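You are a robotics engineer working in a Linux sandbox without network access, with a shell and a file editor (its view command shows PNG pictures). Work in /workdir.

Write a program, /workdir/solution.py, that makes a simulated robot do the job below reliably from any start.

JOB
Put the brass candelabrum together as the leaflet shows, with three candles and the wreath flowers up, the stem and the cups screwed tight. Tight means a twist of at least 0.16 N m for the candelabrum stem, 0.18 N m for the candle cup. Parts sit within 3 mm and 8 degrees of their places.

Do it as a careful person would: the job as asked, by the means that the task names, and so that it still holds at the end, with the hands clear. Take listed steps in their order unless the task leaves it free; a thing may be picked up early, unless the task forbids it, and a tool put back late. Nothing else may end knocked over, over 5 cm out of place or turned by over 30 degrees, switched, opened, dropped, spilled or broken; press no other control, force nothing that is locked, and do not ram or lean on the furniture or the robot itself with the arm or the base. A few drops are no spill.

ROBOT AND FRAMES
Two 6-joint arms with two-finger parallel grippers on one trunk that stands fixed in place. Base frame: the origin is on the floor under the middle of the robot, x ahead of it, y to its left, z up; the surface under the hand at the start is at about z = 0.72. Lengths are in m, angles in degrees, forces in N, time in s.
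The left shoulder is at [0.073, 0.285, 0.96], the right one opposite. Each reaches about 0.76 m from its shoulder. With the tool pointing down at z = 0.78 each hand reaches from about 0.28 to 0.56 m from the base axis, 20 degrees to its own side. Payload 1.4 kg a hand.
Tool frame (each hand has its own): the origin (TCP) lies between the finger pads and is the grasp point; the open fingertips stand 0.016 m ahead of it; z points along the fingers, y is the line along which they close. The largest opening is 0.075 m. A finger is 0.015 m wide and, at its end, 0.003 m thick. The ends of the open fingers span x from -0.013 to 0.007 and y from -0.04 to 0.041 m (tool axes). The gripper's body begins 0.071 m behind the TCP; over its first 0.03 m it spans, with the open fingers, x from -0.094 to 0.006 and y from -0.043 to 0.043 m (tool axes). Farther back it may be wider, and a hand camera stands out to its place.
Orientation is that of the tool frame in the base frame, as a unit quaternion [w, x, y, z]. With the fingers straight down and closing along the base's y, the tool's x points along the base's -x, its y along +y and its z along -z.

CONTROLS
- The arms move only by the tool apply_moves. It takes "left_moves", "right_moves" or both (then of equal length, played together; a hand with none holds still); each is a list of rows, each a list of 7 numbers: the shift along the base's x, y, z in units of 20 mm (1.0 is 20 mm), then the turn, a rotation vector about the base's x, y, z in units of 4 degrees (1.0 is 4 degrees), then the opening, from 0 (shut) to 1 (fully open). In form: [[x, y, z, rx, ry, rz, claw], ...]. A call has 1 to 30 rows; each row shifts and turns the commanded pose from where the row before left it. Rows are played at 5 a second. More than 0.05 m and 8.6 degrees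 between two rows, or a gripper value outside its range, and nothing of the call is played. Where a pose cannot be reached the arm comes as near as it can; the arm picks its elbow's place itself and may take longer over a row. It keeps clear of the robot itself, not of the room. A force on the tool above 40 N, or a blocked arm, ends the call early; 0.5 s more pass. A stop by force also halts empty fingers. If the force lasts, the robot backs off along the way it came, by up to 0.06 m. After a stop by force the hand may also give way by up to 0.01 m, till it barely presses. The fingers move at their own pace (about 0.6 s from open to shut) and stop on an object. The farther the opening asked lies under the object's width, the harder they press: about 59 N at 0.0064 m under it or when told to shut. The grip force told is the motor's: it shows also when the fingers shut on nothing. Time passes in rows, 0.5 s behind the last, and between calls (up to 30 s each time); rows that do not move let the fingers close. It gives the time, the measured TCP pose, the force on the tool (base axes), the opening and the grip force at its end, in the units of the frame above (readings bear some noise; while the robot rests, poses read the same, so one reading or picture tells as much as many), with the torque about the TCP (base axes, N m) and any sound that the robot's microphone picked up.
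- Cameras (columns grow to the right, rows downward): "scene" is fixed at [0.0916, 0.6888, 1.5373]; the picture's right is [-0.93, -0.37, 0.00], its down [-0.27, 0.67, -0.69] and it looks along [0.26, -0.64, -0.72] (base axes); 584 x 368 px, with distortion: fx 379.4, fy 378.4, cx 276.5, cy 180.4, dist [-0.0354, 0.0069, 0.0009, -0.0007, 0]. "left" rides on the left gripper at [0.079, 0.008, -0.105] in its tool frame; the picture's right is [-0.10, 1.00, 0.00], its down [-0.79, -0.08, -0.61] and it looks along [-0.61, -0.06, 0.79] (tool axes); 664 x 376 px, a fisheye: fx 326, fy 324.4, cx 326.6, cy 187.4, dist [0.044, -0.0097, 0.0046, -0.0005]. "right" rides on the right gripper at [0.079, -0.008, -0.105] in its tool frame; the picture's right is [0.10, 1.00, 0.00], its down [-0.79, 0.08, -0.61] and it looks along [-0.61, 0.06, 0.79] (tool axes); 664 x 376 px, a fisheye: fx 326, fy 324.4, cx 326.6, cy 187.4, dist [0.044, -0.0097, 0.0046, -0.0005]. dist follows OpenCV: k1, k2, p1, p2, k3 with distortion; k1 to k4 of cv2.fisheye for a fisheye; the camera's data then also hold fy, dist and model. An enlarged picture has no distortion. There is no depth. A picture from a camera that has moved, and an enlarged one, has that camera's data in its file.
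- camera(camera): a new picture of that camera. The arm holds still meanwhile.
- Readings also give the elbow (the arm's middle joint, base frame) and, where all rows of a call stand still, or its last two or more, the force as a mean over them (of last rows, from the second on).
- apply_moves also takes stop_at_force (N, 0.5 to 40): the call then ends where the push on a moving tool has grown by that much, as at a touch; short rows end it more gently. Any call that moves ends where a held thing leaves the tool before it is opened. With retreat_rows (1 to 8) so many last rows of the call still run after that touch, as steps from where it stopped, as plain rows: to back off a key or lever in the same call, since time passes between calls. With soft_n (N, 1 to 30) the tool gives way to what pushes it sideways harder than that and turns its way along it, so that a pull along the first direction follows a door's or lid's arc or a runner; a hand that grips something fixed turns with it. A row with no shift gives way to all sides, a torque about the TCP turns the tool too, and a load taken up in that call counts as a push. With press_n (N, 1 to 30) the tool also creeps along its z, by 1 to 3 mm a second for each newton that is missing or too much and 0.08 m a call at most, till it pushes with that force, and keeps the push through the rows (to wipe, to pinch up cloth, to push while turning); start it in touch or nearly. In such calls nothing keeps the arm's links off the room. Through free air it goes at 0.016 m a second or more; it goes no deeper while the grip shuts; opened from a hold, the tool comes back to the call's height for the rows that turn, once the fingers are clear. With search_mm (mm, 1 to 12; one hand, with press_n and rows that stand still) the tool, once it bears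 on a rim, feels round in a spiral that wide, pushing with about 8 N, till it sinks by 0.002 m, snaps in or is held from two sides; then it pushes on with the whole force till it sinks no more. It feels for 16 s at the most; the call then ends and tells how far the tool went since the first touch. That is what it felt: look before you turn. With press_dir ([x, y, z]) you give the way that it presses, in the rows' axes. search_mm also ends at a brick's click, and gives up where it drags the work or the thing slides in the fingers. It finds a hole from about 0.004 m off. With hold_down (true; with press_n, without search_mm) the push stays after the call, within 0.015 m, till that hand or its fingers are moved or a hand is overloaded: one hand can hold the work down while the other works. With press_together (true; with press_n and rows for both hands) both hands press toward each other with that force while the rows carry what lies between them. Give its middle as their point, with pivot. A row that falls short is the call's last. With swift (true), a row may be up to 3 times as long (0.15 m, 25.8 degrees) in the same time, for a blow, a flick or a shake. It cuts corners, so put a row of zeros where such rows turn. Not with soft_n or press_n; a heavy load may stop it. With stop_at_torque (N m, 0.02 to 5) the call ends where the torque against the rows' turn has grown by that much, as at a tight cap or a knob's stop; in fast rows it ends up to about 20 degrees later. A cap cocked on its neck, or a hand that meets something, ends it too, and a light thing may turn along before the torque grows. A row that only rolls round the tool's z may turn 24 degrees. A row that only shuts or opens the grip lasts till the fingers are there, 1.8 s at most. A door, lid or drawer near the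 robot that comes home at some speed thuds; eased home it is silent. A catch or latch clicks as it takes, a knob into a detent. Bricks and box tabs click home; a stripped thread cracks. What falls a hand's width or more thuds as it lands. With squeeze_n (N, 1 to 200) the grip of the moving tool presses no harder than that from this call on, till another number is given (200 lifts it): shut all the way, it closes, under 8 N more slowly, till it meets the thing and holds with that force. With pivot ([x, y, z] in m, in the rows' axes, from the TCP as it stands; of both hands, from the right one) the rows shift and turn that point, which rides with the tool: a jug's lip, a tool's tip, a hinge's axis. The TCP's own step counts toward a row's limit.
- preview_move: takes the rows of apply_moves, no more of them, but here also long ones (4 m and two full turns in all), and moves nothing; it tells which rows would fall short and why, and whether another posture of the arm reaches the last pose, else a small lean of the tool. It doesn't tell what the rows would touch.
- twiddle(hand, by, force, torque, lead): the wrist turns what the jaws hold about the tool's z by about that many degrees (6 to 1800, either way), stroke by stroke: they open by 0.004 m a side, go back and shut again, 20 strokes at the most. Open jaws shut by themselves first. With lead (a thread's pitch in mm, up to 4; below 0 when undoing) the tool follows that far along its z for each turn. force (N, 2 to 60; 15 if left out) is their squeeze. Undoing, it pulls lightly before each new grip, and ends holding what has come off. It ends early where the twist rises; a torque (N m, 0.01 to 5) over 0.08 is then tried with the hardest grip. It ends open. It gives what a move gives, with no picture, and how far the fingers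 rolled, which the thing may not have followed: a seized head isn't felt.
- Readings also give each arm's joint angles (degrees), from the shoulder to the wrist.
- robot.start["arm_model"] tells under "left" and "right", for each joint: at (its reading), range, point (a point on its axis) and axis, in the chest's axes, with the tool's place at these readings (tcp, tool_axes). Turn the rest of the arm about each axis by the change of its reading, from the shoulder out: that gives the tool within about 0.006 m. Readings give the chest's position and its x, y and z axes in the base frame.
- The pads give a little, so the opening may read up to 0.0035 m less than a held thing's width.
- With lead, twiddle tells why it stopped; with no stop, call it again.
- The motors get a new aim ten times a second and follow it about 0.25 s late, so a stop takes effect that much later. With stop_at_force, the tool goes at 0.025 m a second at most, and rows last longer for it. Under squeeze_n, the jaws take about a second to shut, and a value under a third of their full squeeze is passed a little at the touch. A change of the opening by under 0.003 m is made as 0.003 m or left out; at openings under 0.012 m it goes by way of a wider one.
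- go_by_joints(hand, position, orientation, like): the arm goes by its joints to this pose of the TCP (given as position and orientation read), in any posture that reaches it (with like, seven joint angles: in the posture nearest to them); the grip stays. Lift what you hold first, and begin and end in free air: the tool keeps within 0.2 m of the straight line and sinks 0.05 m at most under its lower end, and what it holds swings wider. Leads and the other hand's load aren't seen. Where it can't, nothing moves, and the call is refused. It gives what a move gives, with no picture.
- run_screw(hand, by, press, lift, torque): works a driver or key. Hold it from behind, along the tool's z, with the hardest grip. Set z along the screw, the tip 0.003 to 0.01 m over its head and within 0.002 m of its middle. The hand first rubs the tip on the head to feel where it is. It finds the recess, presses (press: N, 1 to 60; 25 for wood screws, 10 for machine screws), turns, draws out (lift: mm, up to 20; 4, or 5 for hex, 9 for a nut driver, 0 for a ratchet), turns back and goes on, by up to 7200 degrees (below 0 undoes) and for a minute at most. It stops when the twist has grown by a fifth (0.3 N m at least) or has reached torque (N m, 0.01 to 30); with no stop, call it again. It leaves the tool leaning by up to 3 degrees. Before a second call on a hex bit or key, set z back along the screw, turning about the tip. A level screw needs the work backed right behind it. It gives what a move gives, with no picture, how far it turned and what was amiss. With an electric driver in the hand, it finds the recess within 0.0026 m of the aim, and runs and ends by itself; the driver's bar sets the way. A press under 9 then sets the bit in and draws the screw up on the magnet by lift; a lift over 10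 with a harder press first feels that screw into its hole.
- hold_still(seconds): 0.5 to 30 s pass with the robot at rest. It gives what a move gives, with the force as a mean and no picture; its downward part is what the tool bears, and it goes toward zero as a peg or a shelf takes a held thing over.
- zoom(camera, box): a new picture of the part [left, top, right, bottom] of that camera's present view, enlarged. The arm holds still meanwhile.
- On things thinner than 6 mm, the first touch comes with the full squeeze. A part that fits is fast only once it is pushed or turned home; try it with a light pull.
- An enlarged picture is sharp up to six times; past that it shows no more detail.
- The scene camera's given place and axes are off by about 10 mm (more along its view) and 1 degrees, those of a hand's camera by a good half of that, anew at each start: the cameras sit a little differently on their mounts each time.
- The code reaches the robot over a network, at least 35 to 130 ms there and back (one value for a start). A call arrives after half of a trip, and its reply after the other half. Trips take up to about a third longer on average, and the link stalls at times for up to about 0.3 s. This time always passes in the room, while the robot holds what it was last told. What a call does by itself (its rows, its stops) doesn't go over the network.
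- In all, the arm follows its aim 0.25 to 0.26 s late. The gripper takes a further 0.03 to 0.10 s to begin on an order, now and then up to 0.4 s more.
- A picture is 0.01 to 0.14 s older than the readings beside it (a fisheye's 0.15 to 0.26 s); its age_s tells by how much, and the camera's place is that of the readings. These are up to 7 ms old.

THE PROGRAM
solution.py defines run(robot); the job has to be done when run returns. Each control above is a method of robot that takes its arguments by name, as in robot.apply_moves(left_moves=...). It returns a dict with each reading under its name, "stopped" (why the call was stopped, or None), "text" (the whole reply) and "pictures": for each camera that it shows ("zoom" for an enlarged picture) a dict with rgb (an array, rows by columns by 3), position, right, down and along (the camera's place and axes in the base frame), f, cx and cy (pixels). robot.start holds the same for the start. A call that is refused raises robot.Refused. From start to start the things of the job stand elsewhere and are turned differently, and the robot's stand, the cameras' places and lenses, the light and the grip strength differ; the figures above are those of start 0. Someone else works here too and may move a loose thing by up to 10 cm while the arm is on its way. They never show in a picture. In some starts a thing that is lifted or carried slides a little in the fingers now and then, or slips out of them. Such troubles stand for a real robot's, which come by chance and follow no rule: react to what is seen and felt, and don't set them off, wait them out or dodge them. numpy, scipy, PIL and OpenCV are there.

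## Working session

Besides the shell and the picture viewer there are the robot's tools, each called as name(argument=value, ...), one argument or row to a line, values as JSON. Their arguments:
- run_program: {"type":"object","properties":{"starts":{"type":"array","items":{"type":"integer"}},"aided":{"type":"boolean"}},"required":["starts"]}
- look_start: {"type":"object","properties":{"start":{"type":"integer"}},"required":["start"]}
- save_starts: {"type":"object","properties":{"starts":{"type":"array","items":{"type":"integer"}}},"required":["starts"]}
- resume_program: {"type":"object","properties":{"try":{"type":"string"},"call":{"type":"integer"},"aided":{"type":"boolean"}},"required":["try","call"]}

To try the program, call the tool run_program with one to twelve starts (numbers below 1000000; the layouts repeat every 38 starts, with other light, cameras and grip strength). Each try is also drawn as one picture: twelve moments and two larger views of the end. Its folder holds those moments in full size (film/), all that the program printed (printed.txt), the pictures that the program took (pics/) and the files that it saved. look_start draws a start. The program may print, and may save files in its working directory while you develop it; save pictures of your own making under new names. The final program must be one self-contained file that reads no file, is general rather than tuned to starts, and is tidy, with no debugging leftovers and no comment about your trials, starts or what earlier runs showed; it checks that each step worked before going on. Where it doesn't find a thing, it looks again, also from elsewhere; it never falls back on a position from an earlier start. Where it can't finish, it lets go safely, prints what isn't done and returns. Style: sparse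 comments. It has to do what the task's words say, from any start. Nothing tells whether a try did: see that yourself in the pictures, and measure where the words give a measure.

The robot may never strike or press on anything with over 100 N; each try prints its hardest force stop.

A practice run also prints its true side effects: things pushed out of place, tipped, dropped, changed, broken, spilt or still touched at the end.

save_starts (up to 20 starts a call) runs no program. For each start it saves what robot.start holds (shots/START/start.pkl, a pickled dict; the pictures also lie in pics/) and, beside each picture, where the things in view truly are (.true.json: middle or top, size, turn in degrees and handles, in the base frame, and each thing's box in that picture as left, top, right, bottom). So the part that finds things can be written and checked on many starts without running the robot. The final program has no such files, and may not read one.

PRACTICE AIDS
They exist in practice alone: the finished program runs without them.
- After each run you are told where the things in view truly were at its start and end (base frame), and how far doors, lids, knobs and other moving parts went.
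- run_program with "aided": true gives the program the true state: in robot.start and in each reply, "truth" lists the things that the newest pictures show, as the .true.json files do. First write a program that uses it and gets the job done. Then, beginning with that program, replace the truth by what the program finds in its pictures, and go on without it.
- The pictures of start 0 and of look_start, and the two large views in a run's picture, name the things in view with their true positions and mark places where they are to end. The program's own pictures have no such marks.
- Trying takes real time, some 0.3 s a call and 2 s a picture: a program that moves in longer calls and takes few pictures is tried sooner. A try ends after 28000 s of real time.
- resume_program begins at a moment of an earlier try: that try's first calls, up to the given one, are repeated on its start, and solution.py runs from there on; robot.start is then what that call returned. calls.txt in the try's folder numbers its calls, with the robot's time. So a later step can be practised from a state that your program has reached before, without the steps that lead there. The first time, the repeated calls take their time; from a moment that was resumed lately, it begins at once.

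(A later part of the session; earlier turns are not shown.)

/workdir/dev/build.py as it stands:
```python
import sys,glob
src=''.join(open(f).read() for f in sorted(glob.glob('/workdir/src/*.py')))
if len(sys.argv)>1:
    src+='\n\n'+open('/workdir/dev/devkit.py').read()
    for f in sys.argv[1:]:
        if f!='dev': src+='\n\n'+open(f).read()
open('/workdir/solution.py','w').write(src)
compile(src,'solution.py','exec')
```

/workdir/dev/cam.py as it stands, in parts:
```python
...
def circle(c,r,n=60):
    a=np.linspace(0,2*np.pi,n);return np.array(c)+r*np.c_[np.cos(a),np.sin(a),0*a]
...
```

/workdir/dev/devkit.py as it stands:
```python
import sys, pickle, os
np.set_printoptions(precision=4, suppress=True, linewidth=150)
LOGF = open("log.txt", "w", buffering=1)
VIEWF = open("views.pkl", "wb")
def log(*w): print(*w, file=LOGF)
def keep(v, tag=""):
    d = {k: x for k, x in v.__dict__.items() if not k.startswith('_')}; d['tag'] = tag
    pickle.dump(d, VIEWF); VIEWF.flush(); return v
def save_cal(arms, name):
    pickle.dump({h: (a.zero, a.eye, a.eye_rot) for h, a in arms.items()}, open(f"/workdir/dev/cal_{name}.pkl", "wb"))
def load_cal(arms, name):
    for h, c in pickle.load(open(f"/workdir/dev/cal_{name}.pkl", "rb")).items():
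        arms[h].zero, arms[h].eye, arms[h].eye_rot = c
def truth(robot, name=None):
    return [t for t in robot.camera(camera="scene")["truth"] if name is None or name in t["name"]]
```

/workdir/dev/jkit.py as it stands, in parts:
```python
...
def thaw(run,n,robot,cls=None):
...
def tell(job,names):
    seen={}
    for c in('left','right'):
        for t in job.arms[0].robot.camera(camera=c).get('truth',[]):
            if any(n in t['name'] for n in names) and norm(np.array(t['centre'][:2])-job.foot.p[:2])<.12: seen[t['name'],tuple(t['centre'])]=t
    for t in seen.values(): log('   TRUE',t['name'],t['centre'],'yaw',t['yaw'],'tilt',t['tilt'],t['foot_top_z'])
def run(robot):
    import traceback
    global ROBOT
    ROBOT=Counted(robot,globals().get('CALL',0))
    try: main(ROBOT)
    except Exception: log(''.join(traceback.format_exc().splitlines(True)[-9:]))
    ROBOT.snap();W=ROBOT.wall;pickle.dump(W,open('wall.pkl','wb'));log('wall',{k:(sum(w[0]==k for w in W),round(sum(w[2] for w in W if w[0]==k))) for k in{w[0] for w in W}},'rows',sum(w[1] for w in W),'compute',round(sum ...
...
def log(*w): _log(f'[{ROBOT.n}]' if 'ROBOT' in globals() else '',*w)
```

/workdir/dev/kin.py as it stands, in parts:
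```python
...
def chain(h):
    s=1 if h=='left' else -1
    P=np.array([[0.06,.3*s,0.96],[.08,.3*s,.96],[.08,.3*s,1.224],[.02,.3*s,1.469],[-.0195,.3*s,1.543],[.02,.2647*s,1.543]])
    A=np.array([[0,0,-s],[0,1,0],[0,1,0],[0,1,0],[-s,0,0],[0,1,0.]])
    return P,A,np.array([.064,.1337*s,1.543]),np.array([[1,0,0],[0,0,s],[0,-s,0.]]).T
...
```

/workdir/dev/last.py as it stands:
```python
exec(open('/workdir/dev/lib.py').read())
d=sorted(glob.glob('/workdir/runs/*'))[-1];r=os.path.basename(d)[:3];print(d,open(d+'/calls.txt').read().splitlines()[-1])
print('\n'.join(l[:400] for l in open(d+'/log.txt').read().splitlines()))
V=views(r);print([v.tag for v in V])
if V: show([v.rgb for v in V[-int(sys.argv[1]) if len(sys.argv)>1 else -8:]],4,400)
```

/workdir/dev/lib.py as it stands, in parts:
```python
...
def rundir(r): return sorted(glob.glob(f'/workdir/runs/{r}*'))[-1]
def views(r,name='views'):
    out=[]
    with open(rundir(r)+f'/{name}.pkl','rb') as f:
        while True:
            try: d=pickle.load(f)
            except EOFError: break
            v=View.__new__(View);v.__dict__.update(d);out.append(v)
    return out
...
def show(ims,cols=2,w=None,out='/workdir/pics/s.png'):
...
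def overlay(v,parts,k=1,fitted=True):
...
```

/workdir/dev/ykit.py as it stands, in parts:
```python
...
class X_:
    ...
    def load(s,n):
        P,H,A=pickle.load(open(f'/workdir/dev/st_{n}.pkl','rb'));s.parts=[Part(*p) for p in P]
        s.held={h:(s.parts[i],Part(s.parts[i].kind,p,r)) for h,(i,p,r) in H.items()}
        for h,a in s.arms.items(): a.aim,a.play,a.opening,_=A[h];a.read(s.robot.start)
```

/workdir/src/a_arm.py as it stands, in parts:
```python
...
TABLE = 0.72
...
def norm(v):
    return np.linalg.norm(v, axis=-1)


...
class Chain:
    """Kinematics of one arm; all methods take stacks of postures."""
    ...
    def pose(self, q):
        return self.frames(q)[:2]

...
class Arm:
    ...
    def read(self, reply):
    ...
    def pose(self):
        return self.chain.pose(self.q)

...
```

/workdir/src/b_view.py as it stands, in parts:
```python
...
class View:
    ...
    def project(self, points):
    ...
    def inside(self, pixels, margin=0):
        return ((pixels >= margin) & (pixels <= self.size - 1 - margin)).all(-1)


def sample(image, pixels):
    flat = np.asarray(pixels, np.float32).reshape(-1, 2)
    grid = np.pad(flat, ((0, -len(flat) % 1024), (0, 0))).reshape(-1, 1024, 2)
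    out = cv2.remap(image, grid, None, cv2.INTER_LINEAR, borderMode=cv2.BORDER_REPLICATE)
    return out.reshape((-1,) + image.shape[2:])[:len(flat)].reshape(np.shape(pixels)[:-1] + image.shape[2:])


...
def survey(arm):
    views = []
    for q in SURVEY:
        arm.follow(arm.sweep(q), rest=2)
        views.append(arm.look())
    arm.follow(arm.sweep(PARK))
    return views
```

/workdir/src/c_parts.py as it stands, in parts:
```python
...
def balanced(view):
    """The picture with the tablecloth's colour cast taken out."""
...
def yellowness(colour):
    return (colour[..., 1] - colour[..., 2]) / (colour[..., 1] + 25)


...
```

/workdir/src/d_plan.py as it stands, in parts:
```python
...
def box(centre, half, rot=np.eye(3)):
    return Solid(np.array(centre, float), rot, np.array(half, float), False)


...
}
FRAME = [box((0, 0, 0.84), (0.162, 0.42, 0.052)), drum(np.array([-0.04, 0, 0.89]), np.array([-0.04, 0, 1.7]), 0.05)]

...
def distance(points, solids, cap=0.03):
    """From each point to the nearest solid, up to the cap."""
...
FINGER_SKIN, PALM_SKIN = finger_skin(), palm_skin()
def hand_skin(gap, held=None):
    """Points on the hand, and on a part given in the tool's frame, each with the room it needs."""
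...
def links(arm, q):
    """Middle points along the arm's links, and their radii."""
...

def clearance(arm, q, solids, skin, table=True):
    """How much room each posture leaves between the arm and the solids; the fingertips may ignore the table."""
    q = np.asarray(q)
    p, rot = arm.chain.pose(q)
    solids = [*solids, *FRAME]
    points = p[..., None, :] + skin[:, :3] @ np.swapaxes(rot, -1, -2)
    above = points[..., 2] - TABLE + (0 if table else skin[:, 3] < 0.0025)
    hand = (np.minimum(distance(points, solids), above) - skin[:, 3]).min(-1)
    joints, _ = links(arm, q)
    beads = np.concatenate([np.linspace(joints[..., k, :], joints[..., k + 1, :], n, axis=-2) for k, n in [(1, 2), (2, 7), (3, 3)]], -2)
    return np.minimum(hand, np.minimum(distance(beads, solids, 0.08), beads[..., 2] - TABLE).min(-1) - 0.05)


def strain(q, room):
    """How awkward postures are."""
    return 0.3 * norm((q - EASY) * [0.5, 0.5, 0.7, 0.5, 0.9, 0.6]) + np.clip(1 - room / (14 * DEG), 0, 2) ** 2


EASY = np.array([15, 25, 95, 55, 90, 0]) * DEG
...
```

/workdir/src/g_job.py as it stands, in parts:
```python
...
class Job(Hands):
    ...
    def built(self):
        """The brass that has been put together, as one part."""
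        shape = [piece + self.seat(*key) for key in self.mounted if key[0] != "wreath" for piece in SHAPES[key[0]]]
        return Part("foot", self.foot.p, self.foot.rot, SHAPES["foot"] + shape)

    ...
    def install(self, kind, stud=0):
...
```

```bash
cd /workdir && cat runs/046*/log.txt | cut -c1-600; python3 -c "
import pickle,glob
R=pickle.load(open(glob.glob('runs/046*/rec.pkl')[0],'rb'))
for p,t in R[:10]: print(len(p),t[:250])"
```

```text
[163] wall {'preview_move': (160, 27), 'apply_moves': (3, 5)} rows 4563 compute 4
29 every row is in reach
29 every row is in reach
22 right hand would fall short: row 21, 22 (row 21: the arm would meet the robot's body; short by 0.006 m and 0.0 degrees; no clear posture reaches the last pose from here; it does with the tool turned by [1.0, 14.0, -6.0] degrees about the base axes)
29 right hand would fall short: row 21, 22, 23, 24, 25, 26, 27, 28, 29 (row 21: the arm would meet the robot's body; short by 0.005 m and 0.0 degrees; no clear posture reaches the last pose from here)
29 right hand would fall short: row 28, 29 (row 28: the arm would meet the robot's body; short by 0.006 m and 0.0 degrees; no clear posture reaches the last pose from here; it does with the tool turned by [-12.0, 9.0, 2.0] degrees about the base axes)
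29 right hand would fall short: row 25, 26, 27, 28, 29 (row 25: the arm would meet the robot's body; short by 0.005 m and 0.0 degrees; no clear posture reaches the last pose from here)
24 right hand would fall short: row 24 (row 24: the arm would meet the robot's body; short by 0.003 m and 0.0 degrees; no clear posture reaches the last pose from here)
29 every row is in reach
29 right hand would fall short: row 24, 25, 26, 27, 28, 29 (row 24: the arm would meet the robot's body; short by 0.005 m and 0.0 degrees; no clear posture reaches the last pose from here)
29 right hand would fall short: row 29 (row 29: the arm would meet the robot's body; short by 0.006 m and 0.0 degrees; no clear posture reaches the last pose from here; it does with the tool turned by [-7.0, 13.0, -1.0] degrees about the base axes)
```

```bash
cd /workdir && cat > dev/t13.py <<'EOF'
exec(open('dev/lib.py').read());import re
R=pickle.load(open(glob.glob('runs/046*/rec.pkl')[0],'rb'))
class A: chain=Chain(-1)
skin=hand_skin(.047);nf=2*len(FINGER_SKIN)
out=[];ok=[]
for path,t in R:
    m=re.search(r"\(row (\d+): ([^;]*); short by ([\d.]+)",t)
    def dist(q):
        p,rot=A.chain.pose(q);pts=p+skin[:,:3]@rot.T;d=distance(pts,FRAME[:1],.2)
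        j,_=links(A,q);b=np.concatenate([np.linspace(j[k],j[k+1],n) for k,n in[(2,7),(3,3)]]);db=distance(b,FRAME[:1],.3)
        k=d.argmin();return np.r_[d[k],skin[k,:3],pts[k],db[:7].min(),db[7:].min()]*1e3
    if m and 'body' in m[2]:
        k=int(m[1])-1
        if k>=8: out.append(dist(path[k-1]))
        else: print('early',k,np.round(dist(path[k])))
    elif not m: ok.append(dist(path[-1]))
    else: print(t[:100])
out=np.array(out);np.set_printoptions(precision=0)
print(len(out),len(ok));o=out[np.argsort(-out[:,0])];print(o[:28]);print(np.percentile(out[:,0],[5,25,50,75,95]))
EOF
python3 dev/t13.py
```

```text
104 56
[[   8.    8.  -26.   15.  168. -426.  813.  192.  128.]
 [   7.   -9.  -49.  -68.  169. -420.  876.  174.  108.]
 [   7.    8.  -24.   15.  165. -427.  787.  206.  151.]
 [   4.    8.   49.  -68.  166. -420.  818.  138.  110.]
 [   4.    8.   46.  -52.  166. -182.  840.  142.   90.]
 [   4.    8.  -46.  -52.  166. -270.  845.  147.   92.]
 [   4.    8.  -49.  -68.  166. -418.  858.  153.   91.]
 [   2.  -95.   49.  -68.  164. -202.  856.  156.   88.]
 [   2.    8.  -26.   15.  164. -190.  850.  217.  146.]
 [   2.    8.  -49.  -68.  164. -398.  802.  101.   60.]
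 [   2.    8.   26.   15.  164. -145.  805.  206.  151.]
 [   2.  -95.  -49.  -68.  164. -398.  808.  119.   56.]
 [   1.    8.  -30.  -10.  163. -208.  788.  150.  108.]
 [   1.    8.   49.  -68.  163. -399.  841.  141.   84.]
 [   1.    8.   30.  -10.  163. -209.  793.  176.  131.]
 [   1.    8.   26.   15.  163. -340.  816.  209.  147.]
 [   1.  -95.   49.  -68.  163. -181.  869.  139.   87.]
 [   1.    8.   26.   15.  163. -342.  820.  180.  118.]
 [   1.    8.  -26.   15.  163. -197.  842.  215.  147.]
 [   1.    8.   26.   15.  163.   18.  835.  205.  143.]
 [   1.   -6.  -40.  -39.  163. -416.  887.  203.  133.]
 [   1.  -95.   49.  -68.  163.  103.  862.   83.   67.]
 [   1.    8.  -26.   15.  163. -324.  800.  179.  122.]
 [   1.    8.  -26.   15.  163.  -88.  826.  200.  143.]
 [   1.    8.  -26.   15.  163. -169.  839.  201.  137.]
 [   1.    8.  -49.  -68.  163. -416.  877.  173.  110.]
 [   1.    8.   49.  -68.  163.  -81.  823.   93.   59.]
 [   1.  -95.   49.  -68.  163. -133.  864.  153.   94.]]
[-18.  -7.  -3.   1.   4.]
```

```bash
cd /workdir && python3 - <<'EOF'
s=open('src/d_plan.py').read()
s=s.replace("FRAME = [box((0, 0, 0.84), (0.162, 0.42, 0.052))","FRAME = [box((0, 0, 0.84), (0.165, 0.432, 0.055))")
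old=s[s.index("def clearance("):s.index("def strain(")]
new='''def clearance(arm, q, solids, skin, table=True):
    """How much room each posture leaves between the arm and the solids; the fingertips may ignore the table."""
    q = np.asarray(q)

    def spread(posture):
        p, rot = arm.chain.pose(posture)
        return p[..., None, :] + skin[:, :3] @ np.swapaxes(rot, -1, -2)

    points = spread(q)
    room = np.minimum(distance(points, solids), points[..., 2] - TABLE + (0 if table else skin[:, 3] < 0.0025))
    if points[..., 0].min() < 0.22:
        room = np.minimum(room, distance(spread(q - arm.zero), FRAME))
    joints, _ = links(arm, q)
    beads = np.concatenate([np.linspace(joints[..., k, :], joints[..., k + 1, :], n, axis=-2) for k, n in [(1, 2), (2, 7), (3, 3)]], -2)
    return np.minimum((room - skin[:, 3]).min(-1), np.minimum(distance(beads, [*solids, *FRAME], 0.08), beads[..., 2] - TABLE).min(-1) - 0.05)


'''
s=s.replace(old,new)
open('src/d_plan.py','w').write(s)
EOF
cat > dev/e20.py <<'EOF'
CALL=229
def main(robot):
    job=thaw('044',CALL,robot)
    for kind,stud in [('cup',0),('cup',1),('cup',-1),('candle',1),('candle',-1),('candle',0)]:
        job.install(kind,stud);tell(job,[kind,'foot','cross']);log('== done',kind,stud)
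EOF
python3 dev/build.py dev/jkit.py dev/e20.py
```

```text
(no output)
```

resume_program(
  try="044_start1",
  call=229,
  aided=true,
)

```text
start 1: the program ran to its end; ended at 1181 s after 281 calls; force stops 0; side effects: none; picture: runs/047_start1/film.png
truly, at the start (base frame, m): candelabrum foot middle [0.232, 0.021, 0.738], turned 5.0 degrees; box wreath middle [0.407, 0.115, 0.73], turned -168.0 degrees; cross arm middle [0.447, 0.319, 0.771], turned -17.0 degrees; drip pan middle [0.406, -0.298, 0.726], turned -157.0 degrees; table candle middle [0.498, -0.189, 0.783], turned -82.0 degrees; drip pan middle [0.236, -0.103, 0.726], turned 114.0 degrees; table candle middle [0.508, -0.263, 0.783], turned -82.0 degrees; drip pan middle [0.241, -0.301, 0.726], turned -116.0 degrees; table candle middle [0.519, -0.337, 0.783], turned -82.0 degrees; candelabrum stem middle [0.278, 0.26, 0.734], turned 150.0 degrees; candle cup middle [0.226, -0.218, 0.734], turned -113.0 degrees; candle cup middle [0.232, -0.409, 0.734], turned 61.0 degrees; candle cup middle [0.456, -0.412, 0.734], turned -166.0 degrees; drip pan board middle [0.31, -0.295, 0.731], turned -90.0 degrees; candle block middle [0.508, -0.263, 0.733], turned -82.0 degrees; rattle leaflet middle [0.671, -0.26, 0.853], turned 90.0 degrees
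truly, at the end (base frame, m): candelabrum foot middle [0.326, -0.018, 0.738], turned 4.0 degrees; box wreath middle [0.325, -0.018, 0.736], turned -170.0 degrees; cross arm middle [0.326, -0.018, 0.806], turned -52.0 degrees; drip pan middle [0.381, -0.088, 0.819], turned -90.0 degrees; table candle middle [0.38, -0.088, 0.887], turned -130.0 degrees; drip pan middle [0.272, 0.051, 0.819], turned 140.0 degrees; table candle middle [0.272, 0.051, 0.888], turned -17.0 degrees; drip pan middle [0.326, -0.019, 0.843], turned -150.0 degrees; table candle middle [0.326, -0.018, 0.912], turned 61.0 degrees; candelabrum stem middle [0.326, -0.018, 0.796], turned -32.0 degrees; candle cup middle [0.326, -0.018, 0.858], turned -109.0 degrees; candle cup middle [0.38, -0.087, 0.834], turned -103.0 degrees; candle cup middle [0.272, 0.051, 0.834], turned 46.0 degrees; branch stand middle [0.446, 0.319, 0.759], turned -107.0 degrees; candelabrum leaflet middle [0.695, 0.197, 0.853], turned -97.0 degrees; drip pan board middle [0.31, -0.295, 0.731], turned -90.0 degrees
```

```bash
cd /workdir && python3 dev/last.py 12 | cut -c1-220
```

```text
/workdir/runs/047_start1 510 1181.4 s camera
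[229] plan cup 0 0.97 right
[233]   refine cup 1.0 [0.2314 1.1921 0.7607]
[235] pick cup right [-2.413  -2.0171  1.4947] tilt 70.0 [0.0191 0.     0.009 ]
[237]   gap 0.0282 34.7
[243]   measure cup 0.88 0.61 [ 0.193   0.622  -2.1928] [0.  0.5 0.1] base [-0.159  -0.9706 -0.3326] [ 0.3  0.8 -0.8]
[245]   peck [-0.2 -0.2] [ 0.8973  0.6781 -1.8739] [-1.2 -2.8  4.1]
[248]   peck [-0.2 -0.2] [-0.0394 -0.0264 -5.5531] [-0.4 -0.2  1.6]
[249]   down [ 0.0976  0.151  -5.1408] [0.5 1.  1.6] 0.006
[251]   measure cup 0.91 0.6 [ 0.4294  0.1063 -0.3833] [-0.1  0.4  0.4] base [0.0919 0.0403 0.047 ] [ 0.4  0.5 -0.3]
[251]   seen down [ 0.4506 -0.2928 -5.7998]
[255] screw cup right 142.42403668585854 -47.57596331414143
[262]   stroke False 190 0.0285 [-0.06  0.01  0.09] [ 6.1  5.  -0.8] [2.1637 0.9797 2.6218]
[267]   stroke False 380 0.0279 [-0.21  0.19  0.13] [5.7 3.9 0.9] [2.9764 0.167  3.2822]
[272]   stroke False 570 0.0285 [-0.11 -0.01  0.11] [ 2.2  2.3 -0.1] [ 2.9253 -0.1113  1.9921]
[277]   stroke False 760 0.0285 [-0.2   0.18  0.09] [ 5.5  3.3 -0.1] [2.1751 0.8997 2.0995]
[282]   stroke False 950 0.0279 [-0.27  0.22  0.1 ] [5.3 4.4 0.8] [2.5372 0.8015 1.5833]
[287]   stroke True 1086 0.0279 [-0.25  0.03 -0.15] [-1.9 -1.5  0.3] [2.5918 0.8757 0.2863]
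[290]   tighten stopped in row 12 (right hand): the torque grew by the amount asked; the commanded pose is now the measured one 10 0.0276 [ 0.04 -0.14  0.  ] [-0.9  0.   1.1]
[294]    TRUE candelabrum foot [0.326, -0.018, 0.738] yaw 4.0 tilt 0 [0.72, 0.756]
[294]    TRUE cross arm [0.326, -0.018, 0.806] yaw -52.0 tilt 0 [0.775, 0.837]
[294]    TRUE candle cup [0.326, -0.018, 0.858] yaw -108.0 tilt 0 [0.84, 0.876]
[294] == done cup 0
[294] plan cup 1 1.75 right
[297]   refine cup 0.97 [-0.0318 -0.3648  0.761 ]
[298] pick cup right [-0.4548 -0.2409  0.5431] tilt 75.0 [0.0187 0.0011 0.0115]
[300]   gap 0.0282 35.1
[307]   measure cup 0.88 0.74 [ 0.582  -0.3882 -1.722 ] [-0.1 -1.2  0.3] base [ 0.2991  0.5005 -0.207 ] [ 0.4  0.9 -0.1]
[309]   peck [-0.2 -0.2] [-0.9088  0.3649 -6.0127] [-2.5 -1.9  3. ]
[310]   down [-0.6763  0.1495 -5.6385] [3.5 1.  1.7] 0.006
[312]   measure cup 0.92 0.72 [-1.1286 -0.0144  0.6643] [-0.2 -0.8  0.6] base [-0.7115  0.3834  0.1941] [0.4 0.8 0.1]
[312]   seen down [ 0.0389  0.8921 -5.1944]
[316] screw cup right 127.96663986902045 -62.03336013097958
[323]   stroke False 190 0.0279 [-0.08  0.05  0.09] [ 4.8  3.8 -1.1] [0.6214 0.8777 2.469 ]
[328]   stroke False 380 0.0282 [-0.13  0.06  0.07] [4.4 2.6 0.6] [ 1.3668 -0.1801  4.2947]
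[333]   stroke False 570 0.0288 [-0.25  0.31  0.09] [ 7.2  4.3 -0.2] [ 1.8509 -0.7147  3.5356]
[338]   stroke False 760 0.0279 [-0.28  0.38  0.07] [5.4 3.4 1.3] [ 1.7785 -1.3483  2.5004]
[343]   stroke False 950 0.0285 [-0.03  0.04  0.07] [4.5 2.1 0.3] [ 1.0577 -0.6844 -0.1535]
[348]   stroke True 1079 0.0285 [-0.14 -0.02 -0.07] [-0.8  0.2  0.2] [ 0.776   0.2236 -0.1643]
[351]   tighten stopped in row 26 (right hand): the torque grew by the amount asked; the commanded pose is now the measured one 26 0.0276 [-0.27  0.08 -0.12] [-1.4  0.1 -0.1]
[355]    TRUE candelabrum foot [0.326, -0.019, 0.738] yaw 3.0 tilt 0 [0.72, 0.756]
[355]    TRUE cross arm [0.326, -0.018, 0.806] yaw -52.0 tilt 0 [0.775, 0.837]
[355]    TRUE candle cup [0.326, -0.019, 0.858] yaw -109.0 tilt 0 [0.84, 0.876]
[355]    TRUE candle cup [0.38, -0.088, 0.834] yaw -103.0 tilt 0 [0.816, 0.852]
[355] == done cup 1
[355] restage cup 2.08 right [0.4494 0.002  0.7342] [0.0341 0.9994 0.    ]
[358]   refine cup 0.97 [-1.2289  1.5627 -0.4352]
[359] pick cup right [-0.1602  0.3579 -2.0624] tilt 120.0 [ 0.0199  0.     -0.0075]
[361]   gap 0.0282 35.6
[368] plan cup -1 0.93 left
[372]   refine cup 0.89 [ 4.053  -0.4697 -0.5807]
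[374] pick cup left [ 0.374  -2.4454  0.958 ] tilt 55.0 [-0.0154 -0.      0.0146]
[376]   gap 0.0276 35.2
[384]   measure cup 0.8 0.63 [0.7673 0.1996 1.0658] [0.7 1.9 0.7] base [-0.1604 -1.6612  0.3344] [-0.1  1.2 -1.3]
[386]   peck [-0.2 -0.2] [-1.3842 -0.8051 -5.845 ] [-0.2  0.9  2.1]
[387]   down [-0.9665 -0.8845 -5.1971] [ 6.1  0.  -1.6] 0.006
[389]   measure cup 0.86 0.62 [-0.0449 -0.0071 -0.0805] [0.3 1.1 0.4] base [-0.6299 -0.8227  0.554 ] [-0.3  1.3  0.3]
[389]   seen down [-0.2461 -0.4144 -5.2614]
[393] screw cup left 45.51424309677132 -144.48575690322866
[400]   stroke False 190 0.0282 [-0.04  0.05  0.13] [ 2.6 -5.  -1.8] [-0.3478 -0.4712  2.2459]
[405]   stroke False 380 0.0285 [0.   0.15 0.1 ] [ 2.4 -4.2  1.4] [-0.6466 -0.6491  4.8373]
[410]   stroke False 569 0.0279 [-0.03  0.03  0.06] [ 1.7 -4.2 -0.5] [-1.5406 -1.219   2.9121]
[415]   stroke False 759 0.0282 [0.   0.01 0.08] [ 2.5 -3.4 -1. ] [-0.2544 -0.4029  2.229 ]
[420]   stroke False 949 0.0285 [-0.05  0.1   0.09] [ 3.1 -3.2  0.3] [-0.5711 -0.342   1.4321]
[425]   stroke True 1083 0.0282 [-0.02  0.2  -0.04] [0.1 1.7 0.4] [-0.1907 -0.4633  0.6896]
[428]   tighten stopped in row 6 (left hand): the torque grew by the amount asked; the commanded pose is now the measured one 4 0.0276 [0.15 0.24 0.04] [ 0.5 -0.9  0.2]
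[432]    TRUE candelabrum foot [0.326, -0.018, 0.738] yaw 4.0 tilt 0 [0.72, 0.756]
[432]    TRUE cross arm [0.326, -0.018, 0.806] yaw -52.0 tilt 0 [0.775, 0.837]
[432]    TRUE candle cup [0.326, -0.018, 0.858] yaw -109.0 tilt 0 [0.84, 0.876]
[432]    TRUE candle cup [0.38, -0.087, 0.834] yaw -103.0 tilt 0 [0.816, 0.852]
[432]    TRUE candle cup [0.272, 0.051, 0.834] yaw 46.0 tilt 0 [0.816, 0.852]
[432] == done cup -1
[432] plan candle 1 0.32 right
[436]   refine candle 0.71 [0.8591 3.4982 0.6486]
[437] pick candle right [0.7336 0.265  1.1828] tilt 10.0 [0.0139 0.     0.0788]
[439]   gap 0.0207 14.8
[445]   measure candle 0.99 0.8 [1.8195 0.5263 0.5478] [-0.  -0.1 -0.1] base [0.2836 2.9464 1.9009] [0.5 1.  0.9]
[447]   peck [-0.2 -0.2] [ 0.8526 -0.3769 -4.9581] [2.1 1.1 1.1]
[448]   down [  0.5784  -0.5417 -17.9411] [0.1 1.  7.4] 0.022
[450]   measure candle 0.89 0.74 [-0.7067  0.1022 -4.5188] [ 0.3 -0.  -0.1] base [ 1.3358 -0.6807  1.3854] [ 0.4  0.8 -0.1]
[450]   seen down [ -0.2373  -0.0842 -13.1119]
[456]    TRUE candelabrum foot [0.326, -0.018, 0.738] yaw 4.0 tilt 0 [0.72, 0.756]
[456]    TRUE cross arm [0.326, -0.018, 0.806] yaw -52.0 tilt 0 [0.775, 0.837]
[456]    TRUE table candle [0.38, -0.088, 0.887] yaw -130.0 tilt 0 [0.83, 0.945]
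[456]    TRUE candle cup [0.326, -0.018, 0.858] yaw -109.0 tilt 0 [0.84, 0.876]
[456]    TRUE candle cup [0.38, -0.087, 0.834] yaw -103.0 tilt 0 [0.816, 0.852]
[456]    TRUE candle cup [0.272, 0.051, 0.834] yaw 46.0 tilt 0 [0.816, 0.852]
[456] == done candle 1
[456] plan candle -1 0.43 right
[460]   refine candle 0.87 [1.5445 2.2818 1.0962]
[461] pick candle right [ 0.1086  0.1233 -0.1865] tilt 30.0 [0.04   0.     0.0693]
[463]   gap 0.021 14.4
[469]   measure candle 0.9 0.73 [ 2.2003  0.2784 -0.5683] [ 0.8 -0.3 -0.3] base [-1.0204 -1.1179  2.4593] [ 0.2  0.5 -0.9]
[471]   peck [-0.2 -0.2] [ 0.0334  0.0804 -7.6864] [-0.4  0.7  1.5]
[472]   down [  0.5693   1.7373 -17.0753] [-1.5 -1.   5.7] 0.022
[474]   measure candle 0.94 0.64 [-1.8899  0.1752 -2.9117] [-0.1  1.4  0.1] base [-1.1357 -0.2015  2.3439] [ 0.1  0.9 -0.3]
[474]   seen down [ -0.1041   0.3876 -13.5375]
[480]    TRUE candelabrum foot [0.326, -0.018, 0.738] yaw 4.0 tilt 0 [0.72, 0.756]
[480]    TRUE cross arm [0.326, -0.018, 0.806] yaw -52.0 tilt 0 [0.775, 0.837]
[480]    TRUE table candle [0.38, -0.088, 0.887] yaw -130.0 tilt 0 [0.83, 0.945]
[480]    TRUE table candle [0.272, 0.051, 0.887] yaw -17.0 tilt 0 [0.83, 0.945]
[480]    TRUE candle cup [0.326, -0.018, 0.858] yaw -109.0 tilt 0 [0.84, 0.876]
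[480]    TRUE candle cup [0.38, -0.087, 0.834] yaw -103.0 tilt 0 [0.816, 0.852]
[480]    TRUE candle cup [0.272, 0.051, 0.834] yaw 46.0 tilt 0 [0.816, 0.852]
[480] == done candle -1
[480] plan candle 0 0.48 right
[485]   refine candle 0.68 [ 1.3896 -0.2849  0.5216]
[487] pick candle right [-3.3186  0.4875 -3.4817] tilt 10.0 [0.0139 0.     0.0788]
[489]   gap 0.0207 14.1
[496]   measure candle 0.58 0.58 [2.7662 0.76   2.7629] [-0.7 -1.1  0.2] base [1.4277 1.2556 2.5513] [0.2 0.9 0.8]
[498]   peck [-0.2 -0.2] [2.9981 2.2862 0.1998] [2.2 2.2 6.9]
[501]   peck [-0.2 -0.2] [ 0.4482 -0.1355 -7.8575] [ 0.6 -0.1  1. ]
[502]   down [  1.025   -0.0205 -20.884 ] [0.6 0.2 5.4] 0.022
[504]   measure candle 0.9 0.67 [-1.1686  0.4124 -4.8259] [ 2.   1.9 -0.4] base [ 0.6437 -0.067   2.3715] [ 0.2  0.8 -0. ]
[504]   seen down [  0.6613  -1.9062 -15.6937]
[510]    TRUE candelabrum foot [0.326, -0.018, 0.738] yaw 4.0 tilt 0 [0.72, 0.756]
[510]    TRUE cross arm [0.326, -0.018, 0.806] yaw -52.0 tilt 0 [0.775, 0.837]
[510]    TRUE table candle [0.38, -0.088, 0.887] yaw -130.0 tilt 0 [0.83, 0.945]
[510]    TRUE table candle [0.272, 0.051, 0.888] yaw -17.0 tilt 0 [0.83, 0.945]
[510]    TRUE table candle [0.326, -0.018, 0.912] yaw 61.0 tilt 0 [0.854, 0.969]
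[510]    TRUE candle cup [0.326, -0.018, 0.858] yaw -109.0 tilt 0 [0.84, 0.876]
[510]    TRUE candle cup [0.38, -0.087, 0.834] yaw -103.0 tilt 0 [0.816, 0.852]
[510]    TRUE candle cup [0.272, 0.051, 0.834] yaw 46.0 tilt 0 [0.816, 0.852]
[510] == done candle 0
[510] wall {'zoom': (37, 45), 'apply_moves': (232, 1256), 'camera': (12, 13)} rows 2307 compute 13
['insert', 'insert', 'down', 'down', 'placed', 'insert', 'insert', 'down', 'down', 'placed', 'insert', 'insert', 'down', 'down', 'placed', 'insert', 'insert', 'down', 'down', 'placed', 'insert', 'insert', 'down', 'down',
```

```bash
cd /workdir
ls runs/047_start1/film | head -20
```

```text
00_413s.png
01_458s.png
02_511s.png
03_547s.png
04_612s.png
05_678s.png
06_756s.png
07_841s.png
08_938s.png
09_997s.png
10_1110s.png
11_1181s.png
```

View /workdir/runs/047_start1/film.png

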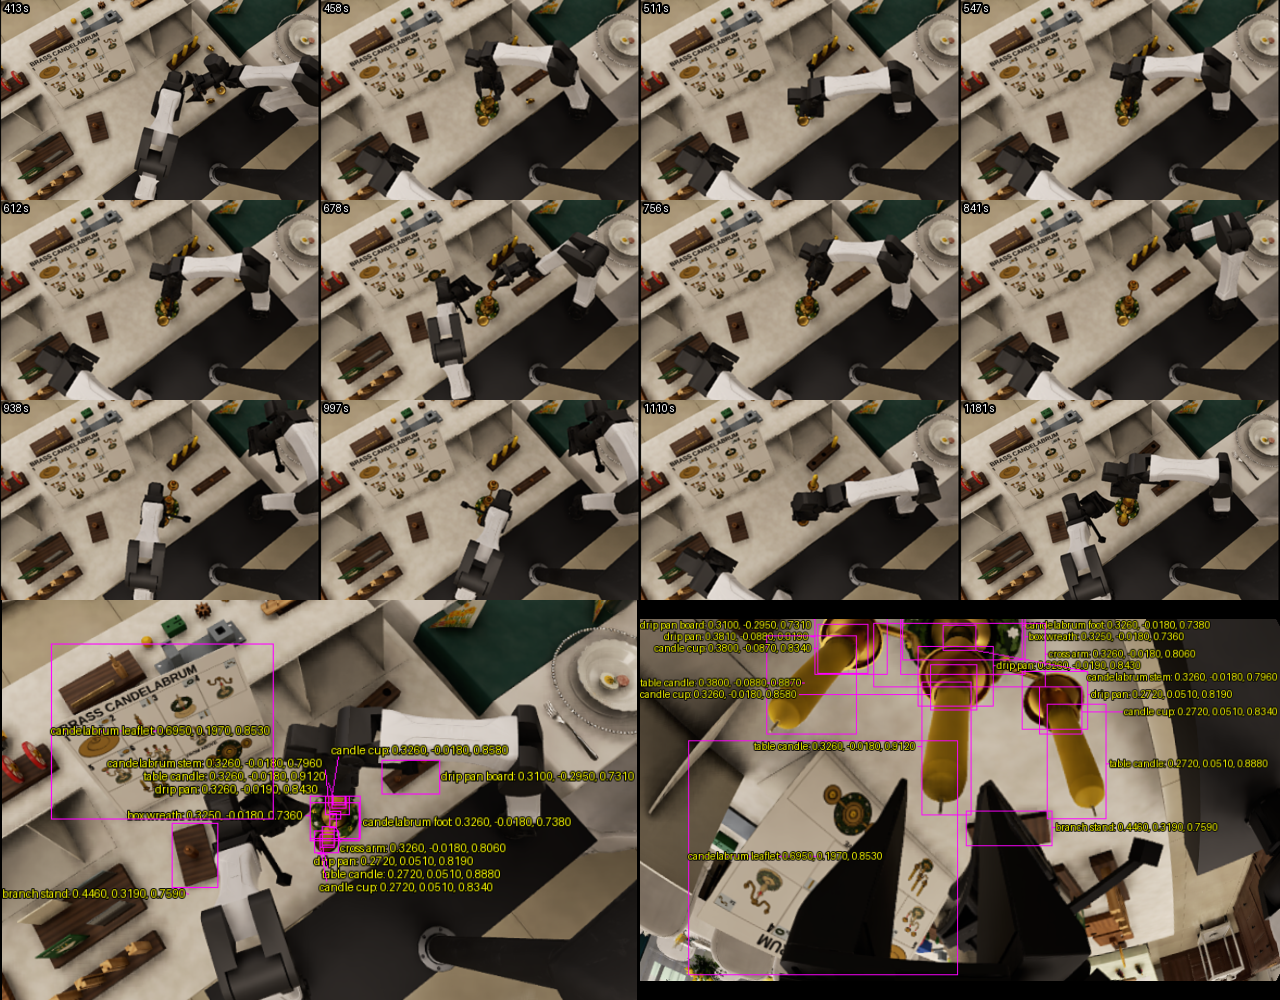

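```bash
cd /workdir && cat > dev/t13.py <<'EOF'
exec(open('dev/lib.py').read());exec(open('dev/jkit.py').read().split('def run(')[0])
V=views('047');print(len(V))
job=thaw('047',450,None);arm=job.arms[1];ims=[]
ims+=[overlay(v,[arm.part,job.built()]) for v in V[17:19]]
job=thaw('047',445,None);arm=job.arms[1]
ims+=[overlay(v,[arm.part,job.built()]) for v in V[15:16]]
ims.append(V[19].rgb)
show(ims,2,664)
EOF
python3 dev/t13.py
```

```text
30Traceback (most recent call last):
  File "/workdir/dev/t13.py", line 4, in <module>
    ims+=[overlay(v,[arm.part,job.built()]) for v in V[17:19]]
          ~~~~~~~^^^^^^^^^^^^^^^^^^^^^^^^^^
  File "<string>", line 45, in overlay
AttributeError: 'NoneType' object has no attribute 'pieces'
```

View /workdir/pics/s.png

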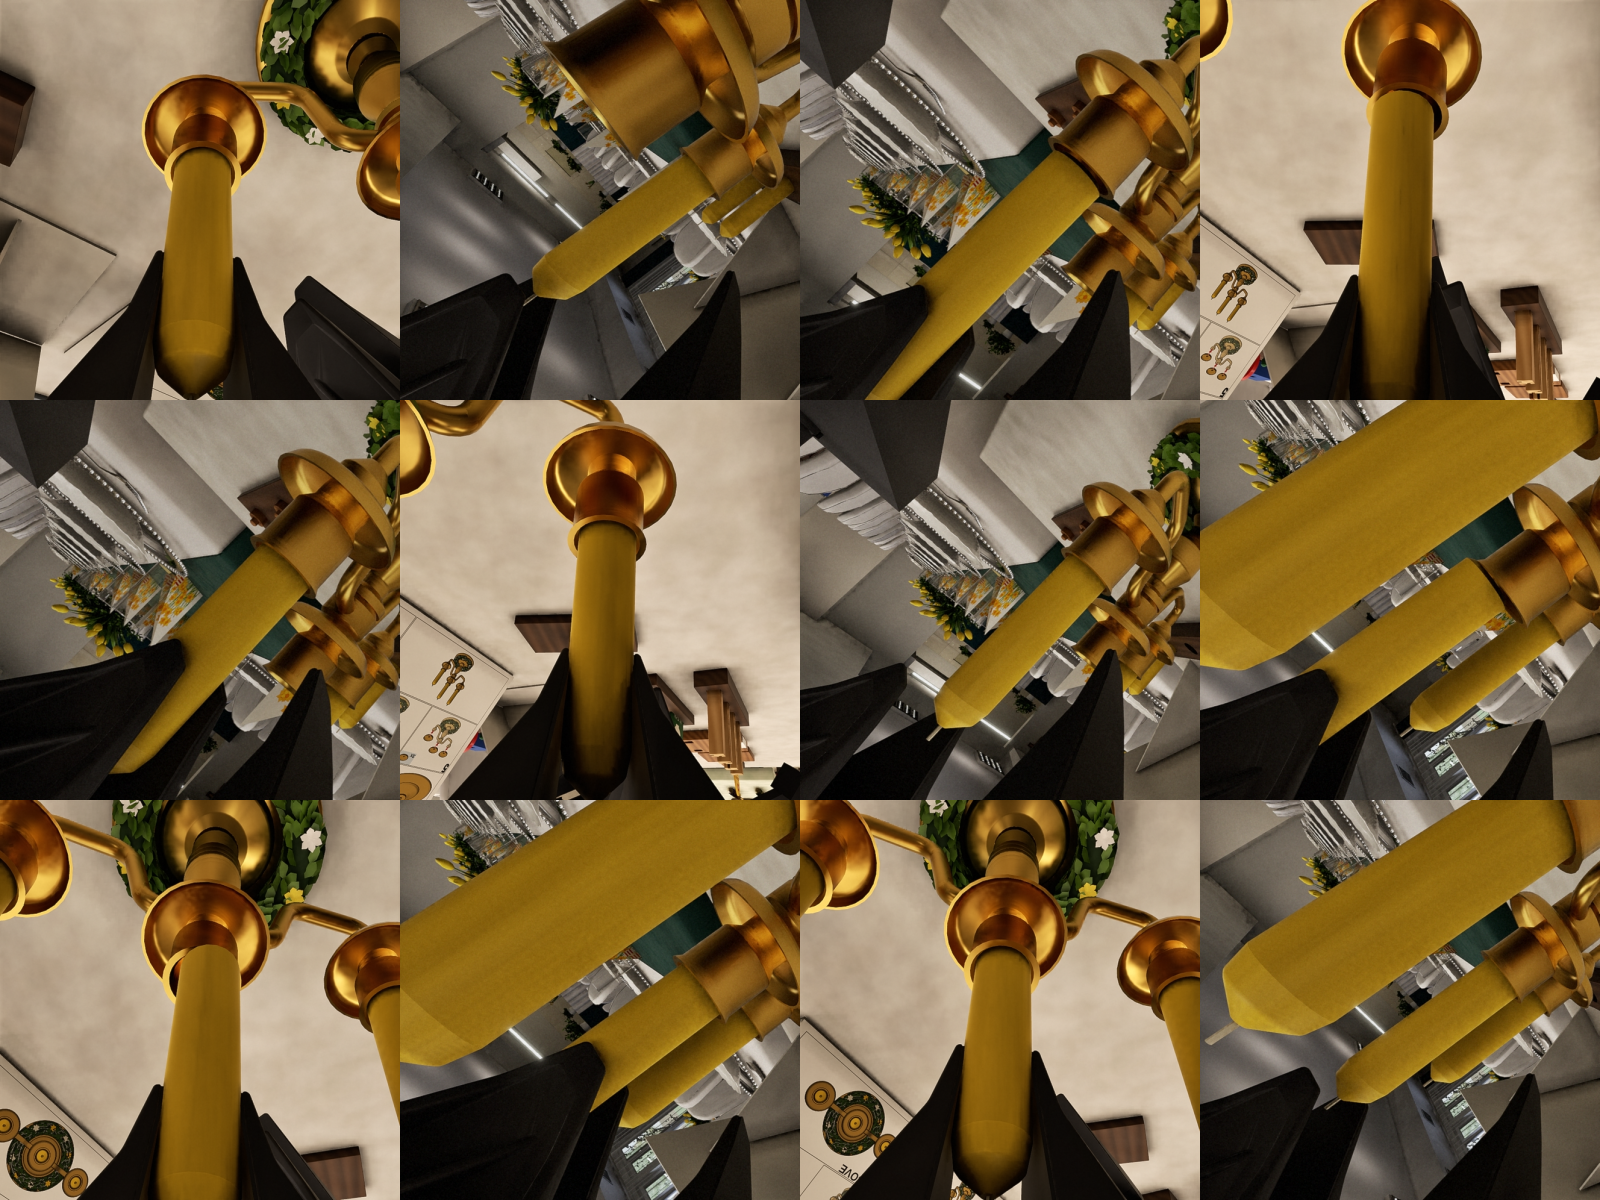

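```bash
cd /workdir && cat > dev/t14.py <<'EOF'
exec(open('dev/lib.py').read())
r=sys.argv[1];V=views(r);S=pickle.load(open(rundir(r)+'/survey.pkl','rb'))
xs,ys=np.arange(.14,.80,.002),np.arange(.70,-.60,-.002)
ims=[]
for h in(.003,.014,.066):
    G=np.stack([*np.meshgrid(xs[::-1],ys,indexing='ij'),np.full((len(xs),len(ys)),TABLE+h)],-1)
    C=[];W=[]
    for v in V:
        uv=v.project(G);w=v.inside(uv,2)&(sample(cv2.dilate(S['hidden'][v.hand].astype(np.uint8),np.ones((7,7),np.uint8)),uv)==0)
        d=norm(G-v.p);w&=(d<.6)&((v.p[2]-G[...,2])/d>.35)
        c=sample(balanced(v),uv);c[~w]=np.nan;C.append(c);W.append(w)
    C=np.array(C);m=np.nan_to_num(np.nanmedian(C,0));n=np.sum(W,0)
    if h<.01: ims.append(np.clip(m,0,255).astype(np.uint8));ims.append(np.clip(n*14,0,255).astype(np.uint8))
    else: ims.append((255*np.nansum(yellowness(C)>.25,0)/np.maximum(n,1)).astype(np.uint8))
im=ims[1]=np.dstack([ims[1]]*3)
P=S['points'];P=P[P[:,2]>.7]
for p in P: cv2.circle(im,(int((.7-p[1])/.002),int((.8-p[0])/.002)),1,(255,0,0) if p[2]>.85 else (0,255,0) if p[2]>.76 else (0,0,255),-1)
show(ims,2,800)
EOF
python3 dev/t14.py 042_start0 2>&1 | grep -v Warn | tail -3
```

```text
  C=np.array(C);m=np.nan_to_num(np.nanmedian(C,0));n=np.sum(W,0)
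```

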